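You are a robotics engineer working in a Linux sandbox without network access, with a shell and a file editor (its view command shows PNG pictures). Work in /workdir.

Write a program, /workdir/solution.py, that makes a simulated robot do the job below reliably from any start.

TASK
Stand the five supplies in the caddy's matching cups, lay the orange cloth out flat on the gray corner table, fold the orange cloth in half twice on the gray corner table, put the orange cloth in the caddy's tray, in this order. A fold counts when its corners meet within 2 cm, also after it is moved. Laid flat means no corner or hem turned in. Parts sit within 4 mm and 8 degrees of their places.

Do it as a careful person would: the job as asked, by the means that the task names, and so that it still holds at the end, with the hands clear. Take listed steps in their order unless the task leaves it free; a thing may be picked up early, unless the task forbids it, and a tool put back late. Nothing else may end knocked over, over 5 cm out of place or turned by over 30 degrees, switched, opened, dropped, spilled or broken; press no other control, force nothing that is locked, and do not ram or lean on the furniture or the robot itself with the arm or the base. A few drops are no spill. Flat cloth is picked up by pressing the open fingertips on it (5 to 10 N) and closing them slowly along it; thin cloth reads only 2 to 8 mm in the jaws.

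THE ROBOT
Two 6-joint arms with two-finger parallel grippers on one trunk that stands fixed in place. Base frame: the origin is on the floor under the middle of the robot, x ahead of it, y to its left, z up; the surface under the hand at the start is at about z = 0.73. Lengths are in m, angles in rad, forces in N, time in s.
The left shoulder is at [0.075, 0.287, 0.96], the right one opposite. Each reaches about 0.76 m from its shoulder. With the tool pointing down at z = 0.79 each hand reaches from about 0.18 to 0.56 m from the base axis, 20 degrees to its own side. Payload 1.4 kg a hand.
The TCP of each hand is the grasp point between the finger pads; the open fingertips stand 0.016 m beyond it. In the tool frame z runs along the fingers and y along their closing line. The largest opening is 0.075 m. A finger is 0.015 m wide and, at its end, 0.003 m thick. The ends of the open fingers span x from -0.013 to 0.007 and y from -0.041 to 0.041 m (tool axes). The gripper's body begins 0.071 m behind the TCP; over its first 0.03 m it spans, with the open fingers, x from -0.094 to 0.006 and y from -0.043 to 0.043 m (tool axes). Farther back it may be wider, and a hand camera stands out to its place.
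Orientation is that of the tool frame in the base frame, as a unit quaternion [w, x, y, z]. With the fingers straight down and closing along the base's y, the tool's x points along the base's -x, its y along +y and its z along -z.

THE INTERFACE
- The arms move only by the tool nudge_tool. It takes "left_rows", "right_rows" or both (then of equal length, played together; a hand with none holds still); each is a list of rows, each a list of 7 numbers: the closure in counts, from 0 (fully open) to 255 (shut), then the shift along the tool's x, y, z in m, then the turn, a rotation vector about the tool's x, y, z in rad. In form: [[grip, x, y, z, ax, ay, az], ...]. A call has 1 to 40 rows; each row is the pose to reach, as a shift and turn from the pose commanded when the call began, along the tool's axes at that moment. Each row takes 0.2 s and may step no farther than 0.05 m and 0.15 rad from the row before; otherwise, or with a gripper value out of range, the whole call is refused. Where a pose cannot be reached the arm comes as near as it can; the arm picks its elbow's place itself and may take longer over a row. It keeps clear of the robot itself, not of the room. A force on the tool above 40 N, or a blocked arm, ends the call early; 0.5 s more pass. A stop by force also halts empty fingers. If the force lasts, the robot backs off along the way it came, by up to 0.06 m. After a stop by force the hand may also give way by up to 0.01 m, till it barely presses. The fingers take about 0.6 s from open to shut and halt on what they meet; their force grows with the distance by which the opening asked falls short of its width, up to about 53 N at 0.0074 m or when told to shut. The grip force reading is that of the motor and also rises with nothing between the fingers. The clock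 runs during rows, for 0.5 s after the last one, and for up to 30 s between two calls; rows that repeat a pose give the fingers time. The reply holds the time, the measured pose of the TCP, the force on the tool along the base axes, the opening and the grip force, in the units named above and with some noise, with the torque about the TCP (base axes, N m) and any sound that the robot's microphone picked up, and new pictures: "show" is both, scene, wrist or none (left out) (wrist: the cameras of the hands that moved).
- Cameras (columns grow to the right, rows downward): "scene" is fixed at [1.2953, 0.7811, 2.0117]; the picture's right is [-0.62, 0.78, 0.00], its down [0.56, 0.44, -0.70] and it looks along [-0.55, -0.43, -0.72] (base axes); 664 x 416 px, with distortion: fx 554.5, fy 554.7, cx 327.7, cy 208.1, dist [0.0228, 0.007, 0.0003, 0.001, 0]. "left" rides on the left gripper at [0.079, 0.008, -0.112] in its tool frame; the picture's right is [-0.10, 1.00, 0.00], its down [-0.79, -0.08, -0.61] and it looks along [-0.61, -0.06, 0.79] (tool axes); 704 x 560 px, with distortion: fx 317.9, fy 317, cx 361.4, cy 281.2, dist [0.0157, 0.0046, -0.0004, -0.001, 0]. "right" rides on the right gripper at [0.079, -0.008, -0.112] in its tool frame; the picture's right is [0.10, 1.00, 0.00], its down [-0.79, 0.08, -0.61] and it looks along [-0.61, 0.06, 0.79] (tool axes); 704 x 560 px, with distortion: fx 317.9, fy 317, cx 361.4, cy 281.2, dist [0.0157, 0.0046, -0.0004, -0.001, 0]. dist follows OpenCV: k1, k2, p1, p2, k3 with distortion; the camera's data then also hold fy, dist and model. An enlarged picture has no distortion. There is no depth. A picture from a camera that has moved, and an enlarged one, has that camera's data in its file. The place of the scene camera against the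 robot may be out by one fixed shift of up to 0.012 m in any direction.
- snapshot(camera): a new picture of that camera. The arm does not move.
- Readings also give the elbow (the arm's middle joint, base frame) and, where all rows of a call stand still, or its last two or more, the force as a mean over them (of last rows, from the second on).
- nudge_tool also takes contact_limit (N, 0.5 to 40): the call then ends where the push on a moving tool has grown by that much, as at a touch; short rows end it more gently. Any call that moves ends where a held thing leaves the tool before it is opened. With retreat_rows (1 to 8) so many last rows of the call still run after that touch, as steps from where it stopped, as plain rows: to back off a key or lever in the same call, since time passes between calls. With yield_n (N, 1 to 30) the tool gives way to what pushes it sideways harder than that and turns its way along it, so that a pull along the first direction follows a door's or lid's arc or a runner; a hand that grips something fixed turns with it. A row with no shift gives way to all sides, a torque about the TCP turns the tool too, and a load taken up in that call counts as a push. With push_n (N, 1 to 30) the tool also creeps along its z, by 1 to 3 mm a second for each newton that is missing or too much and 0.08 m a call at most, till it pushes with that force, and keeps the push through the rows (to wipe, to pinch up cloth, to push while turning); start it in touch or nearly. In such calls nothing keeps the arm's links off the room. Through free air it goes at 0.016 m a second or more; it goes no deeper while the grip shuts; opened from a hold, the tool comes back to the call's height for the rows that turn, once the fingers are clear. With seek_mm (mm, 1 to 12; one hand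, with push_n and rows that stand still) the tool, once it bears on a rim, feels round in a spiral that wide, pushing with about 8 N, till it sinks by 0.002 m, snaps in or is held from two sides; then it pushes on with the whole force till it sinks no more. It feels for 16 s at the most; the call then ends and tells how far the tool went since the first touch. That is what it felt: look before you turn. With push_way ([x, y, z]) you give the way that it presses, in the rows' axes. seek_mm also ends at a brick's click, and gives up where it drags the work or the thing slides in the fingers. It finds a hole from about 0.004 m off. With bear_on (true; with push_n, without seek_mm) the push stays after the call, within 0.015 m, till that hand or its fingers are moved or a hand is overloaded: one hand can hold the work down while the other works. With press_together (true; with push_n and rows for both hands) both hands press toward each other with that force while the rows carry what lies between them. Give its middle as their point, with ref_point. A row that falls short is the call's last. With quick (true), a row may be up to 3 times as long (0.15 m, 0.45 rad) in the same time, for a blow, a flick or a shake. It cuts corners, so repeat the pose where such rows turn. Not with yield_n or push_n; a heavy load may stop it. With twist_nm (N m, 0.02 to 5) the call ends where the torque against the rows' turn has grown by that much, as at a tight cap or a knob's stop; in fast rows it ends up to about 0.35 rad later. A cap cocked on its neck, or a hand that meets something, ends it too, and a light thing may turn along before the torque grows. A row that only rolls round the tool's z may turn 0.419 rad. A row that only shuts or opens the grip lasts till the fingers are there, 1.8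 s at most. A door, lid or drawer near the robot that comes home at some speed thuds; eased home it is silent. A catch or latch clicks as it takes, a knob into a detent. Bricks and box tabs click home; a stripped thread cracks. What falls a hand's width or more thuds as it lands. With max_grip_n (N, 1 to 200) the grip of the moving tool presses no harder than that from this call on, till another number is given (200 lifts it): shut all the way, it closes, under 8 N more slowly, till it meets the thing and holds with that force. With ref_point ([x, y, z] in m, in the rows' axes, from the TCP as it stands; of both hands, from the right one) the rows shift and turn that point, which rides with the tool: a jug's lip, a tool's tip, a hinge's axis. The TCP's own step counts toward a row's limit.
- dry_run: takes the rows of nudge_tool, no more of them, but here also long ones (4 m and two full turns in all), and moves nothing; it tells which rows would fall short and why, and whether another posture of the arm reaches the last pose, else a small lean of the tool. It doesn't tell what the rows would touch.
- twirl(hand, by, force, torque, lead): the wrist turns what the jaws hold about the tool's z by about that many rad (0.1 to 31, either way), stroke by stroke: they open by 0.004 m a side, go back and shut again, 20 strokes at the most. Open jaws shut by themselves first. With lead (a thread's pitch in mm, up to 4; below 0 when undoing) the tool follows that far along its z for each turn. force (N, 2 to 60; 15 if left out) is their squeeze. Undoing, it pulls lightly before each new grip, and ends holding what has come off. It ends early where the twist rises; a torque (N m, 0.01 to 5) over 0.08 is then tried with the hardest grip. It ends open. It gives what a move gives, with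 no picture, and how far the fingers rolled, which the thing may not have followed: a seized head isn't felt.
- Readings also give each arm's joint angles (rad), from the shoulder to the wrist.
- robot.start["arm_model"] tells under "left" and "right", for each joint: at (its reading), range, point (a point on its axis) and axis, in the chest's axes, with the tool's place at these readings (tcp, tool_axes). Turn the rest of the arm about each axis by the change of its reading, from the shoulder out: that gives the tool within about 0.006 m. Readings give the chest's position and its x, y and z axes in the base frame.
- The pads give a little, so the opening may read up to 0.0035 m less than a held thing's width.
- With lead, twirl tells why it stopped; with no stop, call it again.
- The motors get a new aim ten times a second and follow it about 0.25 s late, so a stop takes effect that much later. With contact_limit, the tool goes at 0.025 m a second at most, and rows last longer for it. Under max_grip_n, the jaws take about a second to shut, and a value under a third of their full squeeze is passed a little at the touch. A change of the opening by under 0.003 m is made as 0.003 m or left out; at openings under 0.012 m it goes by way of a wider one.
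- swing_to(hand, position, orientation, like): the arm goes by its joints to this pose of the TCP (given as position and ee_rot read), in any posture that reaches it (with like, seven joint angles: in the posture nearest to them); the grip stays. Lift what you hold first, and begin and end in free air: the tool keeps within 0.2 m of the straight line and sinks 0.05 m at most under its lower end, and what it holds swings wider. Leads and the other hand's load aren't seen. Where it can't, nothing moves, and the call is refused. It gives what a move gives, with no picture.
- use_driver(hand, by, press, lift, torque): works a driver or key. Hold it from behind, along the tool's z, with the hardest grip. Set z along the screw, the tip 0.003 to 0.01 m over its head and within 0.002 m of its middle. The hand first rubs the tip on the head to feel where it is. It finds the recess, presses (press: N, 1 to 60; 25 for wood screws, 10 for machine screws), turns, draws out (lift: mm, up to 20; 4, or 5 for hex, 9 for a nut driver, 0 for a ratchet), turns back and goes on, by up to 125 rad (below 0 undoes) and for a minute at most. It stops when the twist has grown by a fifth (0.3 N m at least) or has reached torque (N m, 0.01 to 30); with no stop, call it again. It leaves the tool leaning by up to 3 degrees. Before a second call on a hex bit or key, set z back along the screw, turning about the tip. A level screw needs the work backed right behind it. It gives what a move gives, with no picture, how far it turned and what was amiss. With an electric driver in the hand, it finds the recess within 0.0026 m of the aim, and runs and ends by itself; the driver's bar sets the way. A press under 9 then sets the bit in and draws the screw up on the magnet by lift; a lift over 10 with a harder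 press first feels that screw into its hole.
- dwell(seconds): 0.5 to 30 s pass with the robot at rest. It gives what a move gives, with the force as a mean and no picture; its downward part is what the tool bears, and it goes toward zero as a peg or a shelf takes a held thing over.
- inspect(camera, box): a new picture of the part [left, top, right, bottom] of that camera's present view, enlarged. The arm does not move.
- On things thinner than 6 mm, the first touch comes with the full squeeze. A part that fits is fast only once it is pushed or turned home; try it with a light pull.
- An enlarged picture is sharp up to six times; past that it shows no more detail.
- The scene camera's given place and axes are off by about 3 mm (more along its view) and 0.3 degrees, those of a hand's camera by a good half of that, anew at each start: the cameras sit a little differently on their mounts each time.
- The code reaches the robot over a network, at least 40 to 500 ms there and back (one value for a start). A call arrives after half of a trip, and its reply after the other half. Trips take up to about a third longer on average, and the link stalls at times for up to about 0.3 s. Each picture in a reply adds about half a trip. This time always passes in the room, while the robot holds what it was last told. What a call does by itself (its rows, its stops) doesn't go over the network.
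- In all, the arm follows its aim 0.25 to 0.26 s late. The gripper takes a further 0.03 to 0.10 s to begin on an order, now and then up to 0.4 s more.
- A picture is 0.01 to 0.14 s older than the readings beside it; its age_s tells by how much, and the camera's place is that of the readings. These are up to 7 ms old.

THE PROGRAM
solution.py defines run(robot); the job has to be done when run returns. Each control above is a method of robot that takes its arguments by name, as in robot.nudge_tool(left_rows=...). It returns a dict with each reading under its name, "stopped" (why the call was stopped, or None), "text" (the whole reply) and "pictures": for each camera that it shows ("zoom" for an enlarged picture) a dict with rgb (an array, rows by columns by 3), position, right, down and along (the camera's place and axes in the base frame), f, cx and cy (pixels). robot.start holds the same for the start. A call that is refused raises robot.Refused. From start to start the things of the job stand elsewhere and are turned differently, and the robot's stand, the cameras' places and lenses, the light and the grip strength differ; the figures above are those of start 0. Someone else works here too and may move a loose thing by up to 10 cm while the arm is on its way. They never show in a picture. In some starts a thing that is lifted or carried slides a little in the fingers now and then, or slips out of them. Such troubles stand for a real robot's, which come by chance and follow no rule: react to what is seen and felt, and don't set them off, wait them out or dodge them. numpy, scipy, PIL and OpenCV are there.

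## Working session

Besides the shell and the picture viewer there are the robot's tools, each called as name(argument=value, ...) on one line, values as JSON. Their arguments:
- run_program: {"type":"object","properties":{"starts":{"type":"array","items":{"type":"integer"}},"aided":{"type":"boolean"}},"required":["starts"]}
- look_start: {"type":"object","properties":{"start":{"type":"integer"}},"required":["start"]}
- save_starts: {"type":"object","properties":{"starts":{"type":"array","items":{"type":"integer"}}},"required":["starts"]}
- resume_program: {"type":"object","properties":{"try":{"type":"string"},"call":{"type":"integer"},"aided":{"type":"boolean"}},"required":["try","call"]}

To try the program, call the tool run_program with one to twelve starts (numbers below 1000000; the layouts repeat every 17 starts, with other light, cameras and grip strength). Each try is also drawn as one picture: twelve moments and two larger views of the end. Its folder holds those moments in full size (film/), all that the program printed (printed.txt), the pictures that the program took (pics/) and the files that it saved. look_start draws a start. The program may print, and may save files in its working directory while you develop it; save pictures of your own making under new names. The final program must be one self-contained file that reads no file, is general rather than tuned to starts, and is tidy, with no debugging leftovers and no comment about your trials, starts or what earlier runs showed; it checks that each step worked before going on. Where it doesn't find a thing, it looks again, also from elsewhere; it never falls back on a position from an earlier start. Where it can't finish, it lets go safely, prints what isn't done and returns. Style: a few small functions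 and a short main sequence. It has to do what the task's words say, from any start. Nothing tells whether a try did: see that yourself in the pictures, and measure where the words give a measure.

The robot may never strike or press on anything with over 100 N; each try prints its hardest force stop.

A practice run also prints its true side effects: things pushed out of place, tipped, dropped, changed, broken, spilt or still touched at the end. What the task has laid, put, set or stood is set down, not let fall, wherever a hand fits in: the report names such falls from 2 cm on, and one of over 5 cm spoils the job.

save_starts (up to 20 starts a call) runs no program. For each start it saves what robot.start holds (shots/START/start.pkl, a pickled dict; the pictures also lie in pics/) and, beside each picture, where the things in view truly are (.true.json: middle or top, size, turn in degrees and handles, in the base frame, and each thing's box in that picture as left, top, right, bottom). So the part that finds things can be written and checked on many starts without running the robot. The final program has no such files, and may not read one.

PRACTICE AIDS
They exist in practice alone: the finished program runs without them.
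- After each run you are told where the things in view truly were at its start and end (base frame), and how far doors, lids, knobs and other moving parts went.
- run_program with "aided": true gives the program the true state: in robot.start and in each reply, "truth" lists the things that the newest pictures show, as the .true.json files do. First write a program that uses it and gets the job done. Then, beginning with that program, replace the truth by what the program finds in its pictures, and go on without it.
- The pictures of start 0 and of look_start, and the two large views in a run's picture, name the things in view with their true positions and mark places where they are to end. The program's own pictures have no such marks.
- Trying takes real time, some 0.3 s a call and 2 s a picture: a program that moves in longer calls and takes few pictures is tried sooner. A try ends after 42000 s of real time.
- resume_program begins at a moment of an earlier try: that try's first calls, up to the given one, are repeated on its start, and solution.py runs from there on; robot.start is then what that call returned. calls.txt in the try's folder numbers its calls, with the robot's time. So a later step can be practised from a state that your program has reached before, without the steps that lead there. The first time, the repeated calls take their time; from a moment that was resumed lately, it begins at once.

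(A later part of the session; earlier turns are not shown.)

```bash
cd /workdir; (python dev/sim2.py 0 1 2 3 4 5 6 7 > /tmp/a.txt 2>&1 &  python dev/sim2.py 9 10 11 12 13 14 15 16 > /tmp/b.txt 2>&1; wait); sleep 5; cat /tmp/a.txt /tmp/b.txt | grep -v ^Done
```

```text
0 247 [] [] [] slides 6 ['r4 r4', '', '']    2.0 r6
1 246 [] [] [] slides 6 ['r4 r4', '', '']    2.0 r6
2 249 [] [] [] slides 6 ['r4 r4', '', '']    2.0 r4
3 249 [] [] [] slides 6 ['r4 r4', '', '']    2.0 r4
4 261 [] [] [] slides 7 ['r4 r8 r12 r12', '', 'r16 r12 r4 r4']    2.0 r11
5 246 [] [] [] slides 6 ['r4 r4', '', '']    2.0 r11
6 244 [] [] [] slides 6 ['r4 r8 r12 r12', '', 'r6']    2.0 
7 261 [] [] [] slides 7 ['r4 r4', '', 'r8 r4']    2.0 r12
9 262 [] [] [] slides 7 ['r4 r4', '', 'r8']    2.0 r10
10 246 [] [] [] slides 6 ['r4 r4', '', '']    2.0 
11 249 [] [] [] slides 6 ['r4 r4', '', '']    2.0 r4 r6 r6 r6
12 246 [] [] [] slides 6 ['r4 r4', '', '']    2.0 
13 249 [] [] [] slides 6 ['r4 r4', '', '']    2.0 
14 246 [] [] [] slides 6 ['r4 r4', '', '']    2.0 
15 247 [] [] [] slides 6 ['r4 r4', '', '']    2.0 r6
16 247 [] [] [] slides 6 ['r4 r4', '', '']    2.0 
```

run_program(starts=[0,18,36,54,72,90,108,126,144,162,180,198], aided=true)

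```text
start 0: the program ran to its end; ended at 405 s after 261 calls; force stops 0; side effects: none; picture: runs/035_start0/film.png
truly, at the start (base frame, m): green caddy middle [0.383, -0.144, 0.742], turned -97.0 degrees; alcohol bottle middle [0.412, -0.538, 0.748], turned -1.0 degrees; glue stick middle [0.354, -0.466, 0.778], turned -104.0 degrees; grease jar middle [0.279, -0.436, 0.758], turned -84.0 degrees; needle tube middle [0.349, -0.388, 0.773], turned -84.0 degrees; oil bottle middle [0.42, -0.341, 0.771], turned -84.0 degrees; orange cloth middle [0.554, 0.382, 0.731], its own corners [[0.41, 0.551, 0.731], [0.387, 0.249, 0.731], [0.689, 0.22, 0.731], [0.709, 0.519, 0.714]], 100% lying open; gray corner table top [0.456, -0.085, 0.73], turned -90.0 degrees; caddy's tray top [0.348, -0.14, 0.734], turned -97.0 degrees; supplies board middle [0.349, -0.388, 0.736], turned -84.0 degrees; teal t-shirt middle [0.529, -0.59, 0.772], its own corners (two of the hem, then the upper outer ends) [[0.434, -0.6, 0.732], [0.55, -0.577, 0.731], [0.434, -0.664, 0.74], [0.452, -0.527, 0.733]], the middle of its top edge [0.613, -0.642, 0.74], 11% lying open
truly, at the end (base frame, m): green caddy middle [0.383, -0.144, 0.742], turned -97.0 degrees; alcohol bottle middle [0.412, -0.538, 0.748], turned -1.0 degrees; glue stick middle [0.354, -0.466, 0.778], turned -104.0 degrees; grease jar middle [0.279, -0.436, 0.758], turned -84.0 degrees; needle tube middle [0.349, -0.388, 0.773], turned -84.0 degrees; oil bottle middle [0.42, -0.341, 0.771], turned -84.0 degrees; orange cloth middle [0.344, -0.15, 0.742], its own corners [[0.42, -0.095, 0.739], [0.407, -0.061, 0.735], [0.42, -0.083, 0.736], [0.415, -0.097, 0.738]], 27% lying open; gray corner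 table top [0.456, -0.085, 0.73], turned -90.0 degrees; caddy's tray top [0.348, -0.14, 0.734], turned -97.0 degrees; supplies board middle [0.349, -0.388, 0.736], turned -84.0 degrees; teal t-shirt middle [0.529, -0.59, 0.772], its own corners (two of the hem, then the upper outer ends) [[0.434, -0.6, 0.732], [0.55, -0.577, 0.731], [0.434, -0.664, 0.74], [0.452, -0.527, 0.733]], the middle of its top edge [0.613, -0.642, 0.74], 11% lying open
Done.

start 18: the program ran to its end; ended at 372 s after 221 calls; force stops 0; side effects: none; picture: runs/035_start18/film.png
truly, at the start (base frame, m): green caddy middle [0.437, -0.204, 0.742], turned -76.0 degrees; alcohol bottle middle [0.362, -0.483, 0.783], turned -87.0 degrees; glue stick middle [0.363, -0.407, 0.778], turned -93.0 degrees; grease jar middle [0.413, -0.549, 0.756], turned -146.0 degrees; needle tube middle [0.436, -0.451, 0.773], turned -93.0 degrees; oil bottle middle [0.513, -0.415, 0.771], turned -93.0 degrees; orange cloth middle [0.563, 0.342, 0.731], its own corners [[0.365, 0.441, 0.731], [0.461, 0.155, 0.731], [0.751, 0.246, 0.731], [0.655, 0.532, 0.733]], 100% lying open; gray corner table top [0.526, -0.156, 0.73], turned -90.0 degrees; caddy's tray top [0.403, -0.212, 0.734], turned -76.0 degrees; supplies board middle [0.436, -0.451, 0.736], turned -93.0 degrees; teal t-shirt middle [0.6, -0.661, 0.772], its own corners (two of the hem, then the upper outer ends) [[0.504, -0.671, 0.732], [0.621, -0.648, 0.731], [0.505, -0.735, 0.74], [0.523, -0.597, 0.733]], the middle of its top edge [0.683, -0.713, 0.74], 11% lying open
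truly, at the end (base frame, m): green caddy middle [0.437, -0.204, 0.742], turned -76.0 degrees; alcohol bottle middle [0.362, -0.483, 0.783], turned -87.0 degrees; glue stick middle [0.363, -0.407, 0.778], turned -93.0 degrees; grease jar middle [0.413, -0.549, 0.756], turned -146.0 degrees; needle tube middle [0.436, -0.451, 0.773], turned -93.0 degrees; oil bottle middle [0.513, -0.415, 0.771], turned -93.0 degrees; orange cloth middle [0.413, -0.219, 0.743], its own corners [[0.463, -0.139, 0.738], [0.471, -0.133, 0.735], [0.473, -0.129, 0.737], [0.466, -0.151, 0.738]], 26% lying open; gray corner table top [0.526, -0.156, 0.73], turned -90.0 degrees; caddy's tray top [0.403, -0.212, 0.734], turned -76.0 degrees; supplies board middle [0.436, -0.451, 0.736], turned -93.0 degrees
Done.

start 36: the program ran to its end; ended at 391 s after 313 calls; force stops 0; side effects: none; picture: runs/035_start36/film.png
truly, at the start (base frame, m): green caddy middle [0.367, -0.24, 0.742], turned -72.0 degrees; alcohol bottle middle [0.32, -0.617, 0.783], turned 25.0 degrees; glue stick middle [0.296, -0.568, 0.778], turned 34.0 degrees; grease jar middle [0.224, -0.615, 0.756], turned 144.0 degrees; needle tube middle [0.34, -0.543, 0.773], turned -102.0 degrees; oil bottle middle [0.422, -0.52, 0.771], turned -102.0 degrees; orange cloth middle [0.479, 0.28, 0.731], its own corners [[0.323, 0.438, 0.731], [0.322, 0.136, 0.731], [0.626, 0.129, 0.731], [0.626, 0.431, 0.733]], 100% lying open; gray corner table top [0.456, -0.226, 0.73], turned -90.0 degrees; caddy's tray top [0.333, -0.251, 0.734], turned -72.0 degrees; supplies board middle [0.34, -0.543, 0.736], turned -102.0 degrees
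truly, at the end (base frame, m): green caddy middle [0.367, -0.24, 0.742], turned -72.0 degrees; alcohol bottle middle [0.32, -0.617, 0.783], turned 25.0 degrees; glue stick middle [0.296, -0.568, 0.778], turned 34.0 degrees; grease jar middle [0.224, -0.615, 0.756], turned 144.0 degrees; needle tube middle [0.34, -0.543, 0.773], turned -102.0 degrees; oil bottle middle [0.422, -0.52, 0.771], turned -102.0 degrees; orange cloth middle [0.337, -0.239, 0.739], its own corners [[0.392, -0.159, 0.739], [0.372, -0.136, 0.735], [0.38, -0.138, 0.736], [0.39, -0.164, 0.738]], 29% lying open; gray corner table top [0.456, -0.226, 0.73], turned -90.0 degrees; caddy's tray top [0.333, -0.251, 0.734], turned -72.0 degrees; supplies board middle [0.34, -0.543, 0.736], turned -102.0 degrees
Done.

start 54: the program ran to its end; ended at 429 s after 274 calls; force stops 0; side effects: none; picture: runs/035_start54/film.png
truly, at the start (base frame, m): green caddy middle [0.33, -0.234, 0.742], turned -78.0 degrees; alcohol bottle middle [0.491, -0.486, 0.748], turned -91.0 degrees; glue stick middle [0.31, -0.553, 0.778], turned -151.0 degrees; grease jar middle [0.21, -0.584, 0.756], turned 16.0 degrees; needle tube middle [0.299, -0.495, 0.773], turned -94.0 degrees; oil bottle middle [0.336, -0.634, 0.74], turned -4.0 degrees; orange cloth middle [0.435, 0.264, 0.731], its own corners [[0.356, 0.471, 0.731], [0.233, 0.195, 0.731], [0.508, 0.066, 0.731], [0.63, 0.342, 0.733]], 100% lying open; gray corner table top [0.42, -0.191, 0.73], turned -90.0 degrees; caddy's tray top [0.296, -0.241, 0.734], turned -78.0 degrees; supplies board middle [0.299, -0.495, 0.736], turned -94.0 degrees; teal t-shirt middle [0.493, -0.696, 0.772], its own corners (two of the hem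, then the upper outer ends) [[0.398, -0.706, 0.732], [0.515, -0.683, 0.731], [0.399, -0.77, 0.74], [0.417, -0.633, 0.733]], the middle of its top edge [0.577, -0.749, 0.74], 11% lying open
truly, at the end (base frame, m): green caddy middle [0.33, -0.234, 0.742], turned -78.0 degrees; alcohol bottle middle [0.491, -0.486, 0.748], turned -91.0 degrees; glue stick middle [0.31, -0.553, 0.778], turned -151.0 degrees; grease jar middle [0.21, -0.584, 0.756], turned 16.0 degrees; needle tube middle [0.299, -0.495, 0.773], turned -94.0 degrees; oil bottle middle [0.336, -0.634, 0.74], turned -4.0 degrees; orange cloth middle [0.536, 0.271, 0.733], its own corners [[0.4, 0.372, 0.731], [0.689, 0.344, 0.731], [0.673, 0.344, 0.733], [0.382, 0.294, 0.74]], 53% lying open; gray corner table top [0.42, -0.191, 0.73], turned -90.0 degrees; caddy's tray top [0.296, -0.241, 0.734], turned -78.0 degrees; supplies board middle [0.299, -0.495, 0.736], turned -94.0 degrees; teal t-shirt middle [0.493, -0.696, 0.772], its own corners (two of the hem, then the upper outer ends) [[0.398, -0.706, 0.732], [0.515, -0.683, 0.731], [0.399, -0.77, 0.74], [0.417, -0.633, 0.733]], the middle of its top edge [0.577, -0.749, 0.74], 11% lying open
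Stopped: the fold did not come out right
Not done: fold again, put in tray

start 72: the program ran to its end; ended at 622 s after 326 calls; force stops 0; side effects: bed cloth on the floor; picture: runs/035_start72/film.png
truly, at the start (base frame, m): green caddy middle [0.433, -0.077, 0.742], turned -71.0 degrees; alcohol bottle middle [0.362, -0.584, 0.748], turned 0.0 degrees; glue stick middle [0.442, -0.556, 0.743], turned -178.0 degrees; grease jar middle [0.257, -0.513, 0.758], turned 166.0 degrees; needle tube middle [0.36, -0.433, 0.773], turned -87.0 degrees; oil bottle middle [0.433, -0.389, 0.771], turned -87.0 degrees; orange cloth middle [0.574, 0.335, 0.731], its own corners [[0.425, 0.499, 0.731], [0.411, 0.197, 0.731], [0.714, 0.177, 0.731], [0.728, 0.479, 0.733]], 100% lying open; gray corner table top [0.491, -0.12, 0.73], turned -90.0 degrees; caddy's tray top [0.4, -0.088, 0.734], turned -71.0 degrees; supplies board middle [0.361, -0.433, 0.736], turned -87.0 degrees
truly, at the end (base frame, m): green caddy middle [0.433, -0.077, 0.742], turned -71.0 degrees; alcohol bottle middle [0.362, -0.584, 0.748], turned 0.0 degrees; glue stick middle [0.442, -0.556, 0.743], turned -178.0 degrees; grease jar middle [0.257, -0.513, 0.758], turned 166.0 degrees; needle tube middle [0.36, -0.433, 0.773], turned -87.0 degrees; oil bottle middle [0.433, -0.389, 0.771], turned -87.0 degrees; orange cloth middle [0.441, 0.537, 0.015], its own corners [[0.433, 0.562, 0.011], [0.517, 0.442, 0.009], [0.528, 0.475, 0.002], [0.467, 0.551, 0.003]], 26% lying open; gray corner table top [0.491, -0.12, 0.73], turned -90.0 degrees; caddy's tray top [0.4, -0.088, 0.734], turned -71.0 degrees; supplies board middle [0.361, -0.433, 0.736], turned -87.0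 degrees; teal t-shirt middle [0.564, -0.625, 0.772], its own corners (two of the hem, then the upper outer ends) [[0.469, -0.635, 0.732], [0.586, -0.613, 0.731], [0.47, -0.7, 0.74], [0.488, -0.562, 0.733]], the middle of its top edge [0.648, -0.678, 0.74], 11% lying open
time up

start 90: the program ran to its end; ended at 416 s after 260 calls; force stops 0; side effects: none; picture: runs/035_start90/film.png
truly, at the start (base frame, m): green caddy middle [0.367, -0.172, 0.742], turned -87.0 degrees; alcohol bottle middle [0.51, -0.393, 0.748], turned -82.0 degrees; glue stick middle [0.253, -0.408, 0.778], turned -87.0 degrees; grease jar middle [0.258, -0.488, 0.758], turned -87.0 degrees; needle tube middle [0.33, -0.444, 0.773], turned -87.0 degrees; oil bottle middle [0.318, -0.507, 0.771], turned 61.0 degrees; orange cloth middle [0.467, 0.307, 0.731], its own corners [[0.262, 0.392, 0.731], [0.379, 0.113, 0.731], [0.661, 0.224, 0.731], [0.545, 0.503, 0.733]], 100% lying open; gray corner table top [0.456, -0.156, 0.73], turned -90.0 degrees; caddy's tray top [0.332, -0.174, 0.734], turned -87.0 degrees; supplies board middle [0.33, -0.444, 0.736], turned -87.0 degrees; teal t-shirt middle [0.529, -0.661, 0.772], its own corners (two of the hem, then the upper outer ends) [[0.434, -0.671, 0.732], [0.55, -0.648, 0.731], [0.434, -0.735, 0.74], [0.452, -0.597, 0.733]], the middle of its top edge [0.613, -0.713, 0.74], 11% lying open
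truly, at the end (base frame, m): green caddy middle [0.367, -0.172, 0.742], turned -87.0 degrees; alcohol bottle middle [0.51, -0.393, 0.748], turned -82.0 degrees; glue stick middle [0.253, -0.408, 0.778], turned -87.0 degrees; grease jar middle [0.258, -0.488, 0.758], turned -87.0 degrees; needle tube middle [0.33, -0.444, 0.773], turned -87.0 degrees; oil bottle middle [0.318, -0.507, 0.771], turned 61.0 degrees; orange cloth middle [0.348, -0.161, 0.741], its own corners [[0.407, -0.095, 0.746], [0.422, -0.081, 0.735], [0.422, -0.081, 0.737], [0.424, -0.11, 0.744]], 28% lying open; gray corner table top [0.456, -0.156, 0.73], turned -90.0 degrees; caddy's tray top [0.332, -0.174, 0.734], turned -87.0 degrees; supplies board middle [0.33, -0.444, 0.736], turned -87.0 degrees; teal t-shirt middle [0.529, -0.661, 0.772], its own corners (two of the hem, then the upper outer ends) [[0.434, -0.671, 0.732], [0.55, -0.648, 0.731], [0.434, -0.735, 0.74], [0.452, -0.597, 0.733]], the middle of its top edge [0.613, -0.713, 0.74], 11% lying open
Done.

start 108: the program ran to its end; ended at 411 s after 275 calls; force stops 0; side effects: none; picture: runs/035_start108/film.png
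truly, at the start (base frame, m): green caddy middle [0.414, -0.076, 0.742], turned -111.0 degrees; alcohol bottle middle [0.546, -0.496, 0.748], turned 86.0 degrees; glue stick middle [0.226, -0.506, 0.772], turned -94.0 degrees; grease jar middle [0.313, -0.508, 0.757], turned 144.0 degrees; needle tube middle [0.361, -0.42, 0.773], turned -90.0 degrees; oil bottle middle [0.436, -0.38, 0.771], turned -90.0 degrees; orange cloth middle [0.576, 0.319, 0.731], its own corners [[0.451, 0.501, 0.731], [0.396, 0.204, 0.731], [0.694, 0.144, 0.731], [0.748, 0.441, 0.733]], 100% lying open; gray corner table top [0.491, -0.12, 0.73], turned -90.0 degrees; caddy's tray top [0.381, -0.064, 0.734], turned -111.0 degrees; supplies board middle [0.361, -0.42, 0.736], turned -90.0 degrees; teal t-shirt middle [0.564, -0.625, 0.772], its own corners (two of the hem, then the upper outer ends) [[0.469, -0.635, 0.732], [0.586, -0.613, 0.731], [0.47, -0.7, 0.74], [0.488, -0.562, 0.733]], the middle of its top edge [0.648, -0.678, 0.74], 11% lying open
truly, at the end (base frame, m): green caddy middle [0.414, -0.076, 0.742], turned -111.0 degrees; alcohol bottle middle [0.546, -0.496, 0.748], turned 86.0 degrees; glue stick middle [0.226, -0.506, 0.772], turned -94.0 degrees; grease jar middle [0.313, -0.508, 0.757], turned 144.0 degrees; needle tube middle [0.361, -0.42, 0.773], turned -90.0 degrees; oil bottle middle [0.436, -0.38, 0.771], turned -90.0 degrees; orange cloth middle [0.388, -0.059, 0.74], its own corners [[0.483, -0.03, 0.735], [0.461, 0.007, 0.735], [0.481, -0.008, 0.735], [0.478, -0.006, 0.737]], 29% lying open; gray corner table top [0.491, -0.12, 0.73], turned -90.0 degrees; caddy's tray top [0.381, -0.064, 0.734], turned -111.0 degrees; supplies board middle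 [0.361, -0.42, 0.736], turned -90.0 degrees; teal t-shirt middle [0.564, -0.625, 0.772], its own corners (two of the hem, then the upper outer ends) [[0.469, -0.635, 0.732], [0.586, -0.613, 0.731], [0.47, -0.7, 0.74], [0.488, -0.562, 0.733]], the middle of its top edge [0.648, -0.678, 0.74], 11% lying open
Done.

start 126: the program ran to its end; ended at 509 s after 281 calls; force stops 0; side effects: none; picture: runs/035_start126/film.png
truly, at the start (base frame, m): green caddy middle [0.366, -0.118, 0.742], turned -70.0 degrees; alcohol bottle middle [0.396, -0.557, 0.777], turned -10.0 degrees; glue stick middle [0.458, -0.519, 0.778], turned -8.0 degrees; grease jar middle [0.238, -0.557, 0.752], turned 30.0 degrees; needle tube middle [0.364, -0.444, 0.773], turned -102.0 degrees; oil bottle middle [0.344, -0.509, 0.771], turned -2.0 degrees; orange cloth middle [0.465, 0.316, 0.731], its own corners [[0.301, 0.465, 0.731], [0.315, 0.163, 0.731], [0.619, 0.172, 0.731], [0.604, 0.474, 0.733]], 100% lying open; gray corner table top [0.456, -0.156, 0.73], turned -90.0 degrees; caddy's tray top [0.333, -0.13, 0.734], turned -70.0 degrees; supplies board middle [0.364, -0.444, 0.736], turned -102.0 degrees
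truly, at the end (base frame, m): green caddy middle [0.366, -0.118, 0.742], turned -70.0 degrees; alcohol bottle middle [0.396, -0.557, 0.777], turned -10.0 degrees; glue stick middle [0.458, -0.519, 0.778], turned -8.0 degrees; grease jar middle [0.238, -0.557, 0.752], turned 30.0 degrees; needle tube middle [0.364, -0.444, 0.773], turned -102.0 degrees; oil bottle middle [0.344, -0.509, 0.771], turned -2.0 degrees; orange cloth middle [0.353, -0.142, 0.743], its own corners [[0.405, -0.064, 0.742], [0.392, -0.042, 0.735], [0.4, -0.047, 0.736], [0.406, -0.068, 0.738]], 26% lying open; gray corner table top [0.456, -0.156, 0.73], turned -90.0 degrees; caddy's tray top [0.333, -0.13, 0.734], turned -70.0 degrees; supplies board middle [0.364, -0.444, 0.736], turned -102.0 degrees; teal t-shirt middle [0.529, -0.661, 0.772], its own corners (two of the hem, then the upper outer ends) [[0.434, -0.671, 0.732], [0.55, -0.648, 0.731], [0.434, -0.735, 0.74], [0.452, -0.597, 0.733]], the middle of its top edge [0.613, -0.713, 0.74], 11% lying open
Done.

start 144: the program ran to its end; ended at 433 s after 287 calls; force stops 0; side effects: none; picture: runs/035_start144/film.png
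truly, at the start (base frame, m): green caddy middle [0.349, -0.195, 0.742], turned -96.0 degrees; alcohol bottle middle [0.386, -0.565, 0.783], turned 32.0 degrees; glue stick middle [0.22, -0.447, 0.778], turned -90.0 degrees; grease jar middle [0.182, -0.56, 0.758], turned 28.0 degrees; needle tube middle [0.295, -0.487, 0.773], turned -90.0 degrees; oil bottle middle [0.295, -0.611, 0.74], turned 4.0 degrees; orange cloth middle [0.526, 0.305, 0.73], its own corners [[0.389, 0.48, 0.731], [0.354, 0.179, 0.731], [0.655, 0.138, 0.731], [0.662, 0.41, 0.674]], 100% lying open; gray corner table top [0.42, -0.191, 0.73], turned -90.0 degrees; caddy's tray top [0.315, -0.191, 0.734], turned -96.0 degrees; supplies board middle [0.295, -0.487, 0.736], turned -90.0 degrees; teal t-shirt middle [0.493, -0.696, 0.772], its own corners (two of the hem, then the upper outer ends) [[0.398, -0.706, 0.732], [0.515, -0.683, 0.731], [0.399, -0.77, 0.74], [0.417, -0.633, 0.733]], the middle of its top edge [0.577, -0.749, 0.74], 11% lying open
truly, at the end (base frame, m): green caddy middle [0.349, -0.195, 0.742], turned -96.0 degrees; alcohol bottle middle [0.386, -0.565, 0.783], turned 32.0 degrees; glue stick middle [0.22, -0.447, 0.778], turned -90.0 degrees; grease jar middle [0.182, -0.56, 0.758], turned 28.0 degrees; needle tube middle [0.295, -0.487, 0.773], turned -90.0 degrees; oil bottle middle [0.295, -0.611, 0.74], turned 4.0 degrees; orange cloth middle [0.325, -0.196, 0.742], its own corners [[0.405, -0.139, 0.738], [0.394, -0.117, 0.735], [0.397, -0.119, 0.736], [0.401, -0.145, 0.737]], 27% lying open; gray corner table top [0.42, -0.191, 0.73], turned -90.0 degrees; caddy's tray top [0.315, -0.191, 0.734], turned -96.0 degrees; supplies board middle [0.295, -0.487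, 0.736], turned -90.0 degrees; teal t-shirt middle [0.493, -0.696, 0.772], its own corners (two of the hem, then the upper outer ends) [[0.398, -0.706, 0.732], [0.515, -0.683, 0.731], [0.399, -0.77, 0.74], [0.417, -0.633, 0.733]], the middle of its top edge [0.577, -0.749, 0.74], 11% lying open
Stopped: the cloth does not lie in the tray
Not done: put in tray

start 162: the program ran to its end; ended at 379 s after 224 calls; force stops 0; side effects: none; picture: runs/035_start162/film.png
truly, at the start (base frame, m): green caddy middle [0.37, -0.129, 0.742], turned -68.0 degrees; alcohol bottle middle [0.528, -0.44, 0.748], turned -96.0 degrees; glue stick middle [0.202, -0.548, 0.772], turned -51.0 degrees; grease jar middle [0.289, -0.539, 0.756], turned -14.0 degrees; needle tube middle [0.337, -0.444, 0.773], turned -87.0 degrees; oil bottle middle [0.419, -0.56, 0.765], turned -41.0 degrees; orange cloth middle [0.549, 0.335, 0.73], its own corners [[0.386, 0.485, 0.731], [0.4, 0.183, 0.731], [0.704, 0.192, 0.731], [0.672, 0.476, 0.689]], 100% lying open; gray corner table top [0.456, -0.156, 0.73], turned -90.0 degrees; caddy's tray top [0.337, -0.143, 0.734], turned -68.0 degrees; supplies board middle [0.337, -0.444, 0.736], turned -87.0 degrees; teal t-shirt middle [0.529, -0.661, 0.772], its own corners (two of the hem, then the upper outer ends) [[0.434, -0.671, 0.732], [0.55, -0.648, 0.731], [0.434, -0.735, 0.74], [0.452, -0.597, 0.733]], the middle of its top edge [0.613, -0.713, 0.74], 11% lying open
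truly, at the end (base frame, m): green caddy middle [0.37, -0.129, 0.742], turned -68.0 degrees; alcohol bottle middle [0.528, -0.44, 0.748], turned -96.0 degrees; glue stick middle [0.202, -0.548, 0.772], turned -51.0 degrees; grease jar middle [0.289, -0.539, 0.756], turned -14.0 degrees; needle tube middle [0.337, -0.444, 0.773], turned -87.0 degrees; oil bottle middle [0.419, -0.56, 0.765], turned -41.0 degrees; orange cloth middle [0.349, -0.129, 0.739], its own corners [[0.384, -0.039, 0.739], [0.378, -0.023, 0.735], [0.383, -0.025, 0.736], [0.388, -0.048, 0.738]], 29% lying open; gray corner table top [0.456, -0.156, 0.73], turned -90.0 degrees; caddy's tray top [0.337, -0.143, 0.734], turned -68.0 degrees; supplies board middle [0.337, -0.444, 0.736], turned -87.0 degrees; teal t-shirt middle [0.529, -0.661, 0.772], its own corners (two of the hem, then the upper outer ends) [[0.434, -0.671, 0.732], [0.55, -0.648, 0.731], [0.434, -0.735, 0.74], [0.452, -0.597, 0.733]], the middle of its top edge [0.613, -0.713, 0.74], 11% lying open
Done.

start 180: the program ran to its end; ended at 380 s after 221 calls; force stops 0; side effects: none; picture: runs/035_start180/film.png
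truly, at the start (base frame, m): green caddy middle [0.381, -0.235, 0.742], turned -94.0 degrees; alcohol bottle middle [0.399, -0.608, 0.748], turned 179.0 degrees; glue stick middle [0.19, -0.554, 0.772], turned 122.0 degrees; grease jar middle [0.282, -0.534, 0.758], turned 28.0 degrees; needle tube middle [0.325, -0.455, 0.773], turned -90.0 degrees; oil bottle middle [0.452, -0.471, 0.765], turned 20.0 degrees; orange cloth middle [0.47, 0.351, 0.731], its own corners [[0.298, 0.491, 0.731], [0.33, 0.19, 0.731], [0.633, 0.217, 0.731], [0.6, 0.517, 0.733]], 100% lying open; gray corner table top [0.456, -0.156, 0.73], turned -90.0 degrees; caddy's tray top [0.346, -0.233, 0.734], turned -94.0 degrees; supplies board middle [0.325, -0.455, 0.736], turned -90.0 degrees; teal t-shirt middle [0.529, -0.661, 0.772], its own corners (two of the hem, then the upper outer ends) [[0.434, -0.671, 0.732], [0.55, -0.648, 0.731], [0.434, -0.735, 0.74], [0.452, -0.597, 0.733]], the middle of its top edge [0.613, -0.713, 0.74], 11% lying open
truly, at the end (base frame, m): green caddy middle [0.381, -0.235, 0.742], turned -94.0 degrees; alcohol bottle middle [0.399, -0.608, 0.748], turned 179.0 degrees; glue stick middle [0.19, -0.554, 0.772], turned 122.0 degrees; grease jar middle [0.282, -0.534, 0.758], turned 28.0 degrees; needle tube middle [0.325, -0.455, 0.773], turned -90.0 degrees; oil bottle middle [0.452, -0.471, 0.765], turned 20.0 degrees; orange cloth middle [0.35, -0.233, 0.739], its own corners [[0.422, -0.174, 0.744], [0.42, -0.147, 0.735], [0.424, -0.15, 0.736], [0.419, -0.184, 0.739]], 29% lying open; gray corner table top [0.456, -0.156, 0.73], turned -90.0 degrees; caddy's tray top [0.346, -0.233, 0.734], turned -94.0 degrees; supplies board middle [0.325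, -0.455, 0.736], turned -90.0 degrees; teal t-shirt middle [0.529, -0.661, 0.772], its own corners (two of the hem, then the upper outer ends) [[0.434, -0.671, 0.732], [0.55, -0.648, 0.731], [0.434, -0.735, 0.74], [0.452, -0.597, 0.733]], the middle of its top edge [0.613, -0.713, 0.74], 11% lying open
Done.

start 198: the program ran to its end; ended at 342 s after 223 calls; force stops 0; side effects: none; picture: runs/035_start198/film.png
truly, at the start (base frame, m): green caddy middle [0.324, -0.187, 0.742], turned -94.0 degrees; alcohol bottle middle [0.369, -0.512, 0.783], turned -86.0 degrees; glue stick middle [0.241, -0.617, 0.743], turned 4.0 degrees; grease jar middle [0.341, -0.571, 0.756], turned -36.0 degrees; needle tube middle [0.292, -0.477, 0.773], turned -86.0 degrees; oil bottle middle [0.428, -0.473, 0.765], turned 171.0 degrees; orange cloth middle [0.436, 0.296, 0.731], its own corners [[0.289, 0.461, 0.731], [0.272, 0.16, 0.731], [0.575, 0.137, 0.731], [0.591, 0.439, 0.733]], 100% lying open; gray corner table top [0.42, -0.191, 0.73], turned -90.0 degrees; caddy's tray top [0.289, -0.185, 0.734], turned -94.0 degrees; supplies board middle [0.292, -0.477, 0.736], turned -86.0 degrees; teal t-shirt middle [0.493, -0.696, 0.772], its own corners (two of the hem, then the upper outer ends) [[0.398, -0.706, 0.732], [0.515, -0.683, 0.731], [0.399, -0.77, 0.74], [0.417, -0.633, 0.733]], the middle of its top edge [0.577, -0.749, 0.74], 11% lying open
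truly, at the end (base frame, m): green caddy middle [0.324, -0.187, 0.742], turned -94.0 degrees; alcohol bottle middle [0.369, -0.512, 0.783], turned -86.0 degrees; glue stick middle [0.241, -0.617, 0.743], turned 4.0 degrees; grease jar middle [0.341, -0.571, 0.756], turned -36.0 degrees; needle tube middle [0.292, -0.477, 0.773], turned -86.0 degrees; oil bottle middle [0.428, -0.473, 0.765], turned 171.0 degrees; orange cloth middle [0.298, -0.177, 0.739], its own corners [[0.364, -0.109, 0.74], [0.369, -0.094, 0.735], [0.371, -0.097, 0.736], [0.373, -0.121, 0.738]], 29% lying open; gray corner table top [0.42, -0.191, 0.73], turned -90.0 degrees; caddy's tray top [0.289, -0.185, 0.734], turned -94.0 degrees; supplies board middle [0.292, -0.477, 0.736], turned -86.0 degrees; teal t-shirt middle [0.493, -0.696, 0.772], its own corners (two of the hem, then the upper outer ends) [[0.398, -0.706, 0.732], [0.515, -0.683, 0.731], [0.399, -0.77, 0.74], [0.417, -0.633, 0.733]], the middle of its top edge [0.577, -0.749, 0.74], 11% lying open
Done.
```

```bash
cd /workdir; for r in 0 18 36; do echo == $r; cat runs/035_start$r/log.txt; done
```

```text
== 0
53 see [319,304] a89 [555,386] -7 [0] 
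76 see [312,307] a89 [404,222] -7 [0] 
76 OK lay_flat
105  took [2.1,2.1] [300,300]
114  laid [2.1,2.1] r4 r4
131 see [154,310] a43 [457,231] 0 [1] [[1,4],[4,5]]
131 OK fold_once
156 see [308,163] a45 [378,142] -5 [1] [[-3,1],[-4,7]]
177 see [308,161] a45 [534,295] -17 [1] [[-3,2],[-3,8]]
211  scoop 2.1 tip [-4,-13,4] moved [[-1,-61],[-10,5],[-10,6],[0,-59]] 
214 FAILED in clamp the cloth is out of reach
214 SET FREE [2.1,30.0]
234 see [306,163] a46 [529,271] -7 [1] [[-3,1],[-1,9]]
268  scoop 2.1 tip [-5,-8,8] moved [[-1,-53],[-11,3],[-11,3],[0,-52]] 
285  traced tip [403,298,11] -2 A [[-11,20,18],[-24,27,2]]
290  clamped [2.1,2.5] yaw -4 flap [28,25] span [6,-105,9] A [[-10,10,12],[-13,25,9]] l10 l6
295   aim far [514,302] go [151,-23] h 99 T [[6,26,10],[2,11,12]] ci [[-4,6],[-11,4],[5,6],[4,6],[7,6],[7,7],[7,6],[3,3]] [2.3,2.3] 
299   aim far [511,305] go [28,1] h 50 T [[5,27,10],[4,11,10]] ci [[3,5]] [2.1,2.3] 
308   aim far [510,306] go [-3,3] h 24 T [[5,10,9],[5,26,10]] ci [[3,5]] [21.4,2.3] 
311   aim far [510,306] go [-1,-1] h 20 T [[2,27,9],[4,11,10]] ci [[3,5]] [21.4,2.3] 
312   opening h 12 B [[20,22],[22,22]] T [[4,11,11],[3,27,12]]
315   opened [[55,11,20],[58,28,19],[71,18,1],[73,17,5]]
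321 fold2 =17/17 [[-4,-8,4],[-6,9,2],[3,0,1],[5,-1,2]] top 24
333 see [151,165] a23 [465,242] -4 [2] =17/17
333 OK fold_again
372  scoop 4.2 tip [-7,-6,10] moved [[9,-65],[5,-58],[5,-56],[6,-59]] 
388  in =41/40 [[-1,-13,9],[6,-14,9],[-9,24,5],[4,2,6]] top 46
388    4.2 
395 tray =37/36 [[-1,-13,8],[5,-11,9],[-9,23,5],[5,1,6]] top 38
395  K [-58,59,7]
402 OK put_in_tray
== 18
58 see [318,310] a92 [566,358] 18 [0] 
82 see [312,307] a90 [407,220] -10 [0] 
82 OK lay_flat
112  took [1.9,2.4] [300,300]
122  laid [1.9,2.4] 
141 see [158,317] a45 [454,225] -3 [1] [[-3,6],[1,6]]
141 OK fold_once
169 see [308,166] a47 [370,136] 2 [1] [[-5,-3],[-6,2]]
183 MOVE l fell short
192 see [310,166] a47 [532,301] -14 [1] [[-5,0],[-5,3]]
231  scoop 2.7 tip [1,-14,6] moved [[-3,-58],[-9,6],[-9,8],[-2,-57]] 
253  traced tip [405,333,12] -3 A [[-5,7,22],[-17,17,9]]
260  clamped [2.7,2.2] yaw -4 flap [28,22] span [7,-109,9] A [[-5,0,10],[-2,15,7]] l19 l16
266   aim far [518,288] go [155,-35] h 100 T [[4,18,2],[4,3,5]] ci [[5,9],[2,8],[3,17],[3,17],[2,11],None,[3,12],[1,6]] [2.7,2.2] 
270   aim far [516,289] go [30,1] h 51 T [[5,18,2],[4,3,5]] ci [[1,7]] [2.7,2.2] 
279   aim far [516,290] go [-3,2] h 27 T [[4,17,3],[4,2,4]] ci [[1,8]] [22.4,2.2] 
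282   aim far [514,291] go [-2,1] h 14 T [[8,15,2],[4,1,5]] ci [[0,8]] [22.4,2.2] 
282   opening h 14 B [[34,13],[36,15]] T [[8,15,2],[4,1,5]]
285   opened [[22,-1,5],[23,14,8],[34,13,1],[36,15,3]]
292 fold2 =21/21 [[-7,-11,5],[-6,4,8],[5,3,1],[7,5,3]] top 29
296 see [154,178] a25 [438,212] -1 [2] =21/21
296 OK fold_again
336  scoop 3.5 tip [-5,-7,10] moved [[2,-63],[2,-62],[3,-62],[4,-63]] 
354  in =23/23 [[-2,-13,8],[-5,-1,8],[3,6,5],[5,9,7]] top 52
354    3.5 
362 tray =23/23 [[-2,-13,8],[-5,-1,8],[3,5,5],[5,9,7]] top 31
362  K [-50,76,7]
369 OK put_in_tray
== 36
54 see [314,316] a93 [477,284] 0 [0] 
73 see [313,314] a92 [416,219] -9 [0] 
73 OK lay_flat
104  took [2.1,2.1] [300,300]
113  laid [2.1,2.1] r4 r4 l4
130 see [159,318] a46 [459,227] -2 [1] [[0,7],[-1,7]]
130 OK fold_once
155 see [313,168] a47 [385,126] -3 [1] [[-6,0],[-7,-1]]
169 MOVE l fell short
177 see [319,173] a49 [547,293] -10 [1] [[-8,1],[-11,-5]]
212  scoop 2.6 tip [0,-10,9] moved [[3,-52],[-4,6],[-4,7],[1,-51]] 
230  traced tip [416,311,12] -1 A [[-7,27,11],[-13,32,5]]
235  clamped [2.6,2.6] yaw -1 flap [29,20] span [8,-105,10] A [[-5,19,14],[-8,26,13]] l10 l11
241   aim far [500,320] go [136,-1] h 101 T [[12,22,14],[9,29,18]] ci [[-7,-1],[-4,-1],[-9,7],[-2,8],[-6,-4],None,[-6,-4],None] [2.6,2.6] 
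245   aim far [510,323] go [43,2] h 48 T [[15,21,13],[12,28,18]] ci [[-6,-4]] [2.6,2.6] 
254   aim far [514,324] go [1,3] h 26 T [[15,18,14],[14,25,18]] ci [[-8,-2]] [21.6,2.6] r6
256   aim far [516,324] go [1,1] h 19 T [[14,18,13],[13,25,18]] ci [[-6,-3]] [21.6,2.6] 
257   opening h 18 B [[41,22],[46,23]] T [[14,19,14],[13,26,18]]
260   opened [[49,16,4],[49,23,4],[49,22,1],[55,22,2]]
266 fold2 =8/8 [[-1,-5,4],[-1,2,4],[-1,1,1],[5,1,2]] top 31
269 see [154,175] a24 [448,251] -2 [2] =8/8
269 OK fold_again
308  scoop 3.1 tip [-5,-9,8] moved [[12,-57],[11,-56],[11,-56],[12,-58]] 
325  in =32/32 [[6,-14,8],[8,-9,9],[-12,13,5],[-4,12,6]] top 48
325    3.1 r4
332 tray =33/33 [[6,-15,8],[8,-10,9],[-12,13,5],[-4,11,6]] top 27
332  K [-84,84,7]
354 see [174,184] a27 [339,-257] 20 [2] =33/33
363 MOVE l fell short
364 MOVE l fell short
365 MOVE l fell short
366 MOVE l fell short
368 MOVE l fell short
368 MOVE l fell short
368 FAILED in see_cloth the cloth was not found
368 SET FREE [0.0,74.9]
374 MOVE l fell short
381 MOVE lr fell short
388 OK put_in_tray
```

```bash
cd /workdir; for r in 54 72; do echo == $r; cut -c1-200 runs/035_start$r/log.txt; done
```

```text
== 54
58 see [314,309] a90 [432,265] -24 [0] 
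78 see [312,308] a90 [398,224] -8 [0] 
78 OK lay_flat
108  took [1.9,2.2] [300,300]
118  laid [1.9,2.2] r4 r4
135 see [153,311] a44 [447,229] 3 [1] [[1,-10],[47,0]]
135 OK fold_once
159 see [309,154] a44 [371,143] -13 [1] [[10,-2],[14,47]]
173 MOVE l fell short
181 see [309,156] a44 [539,284] -20 [1] [[10,-4],[20,45]]
214 MOVE l fell short
214  scoop 2.8 tip [-1,-5,16] moved [[-5,-61],[-12,5],[-12,3],[8,-58]] 
216 FAILED in clamp the cloth is out of reach
216 SET FREE [2.8,30.1]
237 see [306,149] a42 [536,263] -8 [1] [[12,-2],[10,45]]
248 MOVE l fell short
256 see [307,155] a43 [540,286] -8 [1] [[12,-3],[10,45]]
289  scoop 2.8 tip [0,-6,15] moved [[0,-52],[-7,6],[-8,3],[9,-54]] 
308  traced tip [423,322,11] -2 A [[-28,15,-10],[-28,-35,6]]
312 FAILED in shut the fingers missed the cloth
312 SET FREE [2.8,0.0]
332 see [308,163] a43 [546,261] 3 [1] [[14,1],[3,54]]
350 see [308,166] a44 [535,289] -9 [1] [[14,-2],[15,55]]
385  scoop 2.5 tip [-3,-6,14] moved [[-3,-49],[-8,4],[-8,3],[11,-44]] l15 l11
402  traced tip [423,348,10] -2 A [[-20,23,-9],[-38,-53,4]]
406 FAILED in shut the fingers missed the cloth
406 SET FREE [2.5,0.0]
426 see [306,185] a45 [535,270] -3 [1] [[16,0],[18,78]]
426 FAILED in fold_again the fold did not come out right
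426 SET FREE [27.9,0.0]
== 72
64 see [322,316] a92 [583,336] -4 [0] 
77 MOVE l fell short
79 MOVE l fell short
89 see [313,309] a90 [409,255] -10 [0] 
89 OK lay_flat
126  took [2.1,2.1] [300,300]
136  laid [2.1,2.1] r4 r8 r12 r12 r4 l4
156 see [160,312] a45 [460,262] 0 [1] [[1,4],[3,4]]
156 OK fold_once
185 see [308,160] a46 [381,174] 1 [1] [[-4,0],[-4,4]]
200 MOVE l fell short
210 see [308,165] a47 [538,298] -17 [1] [[-4,1],[-3,4]]
252 MOVE l fell short
252  scoop 2.6 tip [0,-8,11] moved [[2,-56],[-8,8],[-8,9],[3,-56]] 
256 FAILED in clamp the cloth is out of reach
256 SET FREE [2.6,29.9]
284 see [311,159] a46 [537,265] -3 [1] [[-4,0],[-3,7]]
296 MOVE l fell short
306 see [306,165] a47 [536,294] -7 [1] [[-4,0],[-2,6]]
345  scoop 2.3 tip [-5,-8,10] moved [[-3,-51],[-8,3],[-9,4],[-1,-51]] 
370  traced tip [409,323,11] -3 A [[-16,27,14],[-32,30,-7]]
376  clamped [2.3,1.8] yaw -3 flap [28,20] span [4,-109,7] A [[-16,12,16],[-41,24,-25]] l15 l11
383   aim far [509,307] go [146,-13] h 100 T [[-76,-70,-55],[3,16,19]] ci [[1,1],[1,-1],[0,1],[6,1],[3,-5],None,[3,-8],[2,-7]] [2.3,1.8] 
387   aim far [509,307] go [30,-3] h 50 T [[1,28,17],[6,15,19]] ci [[2,-7]] [2.3,1.8] 
398   aim far [508,307] go [0,-1] h 25 T [[6,15,19],[-6,20,22]] ci [[1,-7]] [21.8,1.8] 
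400   aim far [508,307] go [0,0] h 18 T [[6,15,19],[-7,20,24]] ci [[1,-7]] [21.8,1.8] 
400   opening h 18 B [[35,27],[37,28]] T [[6,15,19],[-7,20,24]]
404   opened [[33,19,4],[-9,17,44],[35,27,1],[37,28,3]]
411 fold2 =10/10 [[0,-7,4],[-5,3,4],[2,2,1],[4,3,3]] top 24
416 see [151,171] a24 [437,229] 2 [2] =10/10
416 OK fold_again
454 see [153,170] a24 [442,383] 2 [2] =15/15
457 FAILED in scoop the cloth is out of reach
457 SET FREE [0.0,0.0]
484 see [153,169] a24 [442,382] 2 [2] =15/15
524 see [154,172] a24 [447,524] 0 [2] =24/20
527 FAILED in scoop the cloth is out of reach
527 SET FREE [0.0,0.0]
554 see [156,172] a24 [448,524] 0 [2] =24/20
581 MOVE l fell short
593 see [195,29] a4 [829,661] 44 [] =146/146
593 FAILED in slide the cloth is out of reach
593 SET FREE [0.0,0.0]
```

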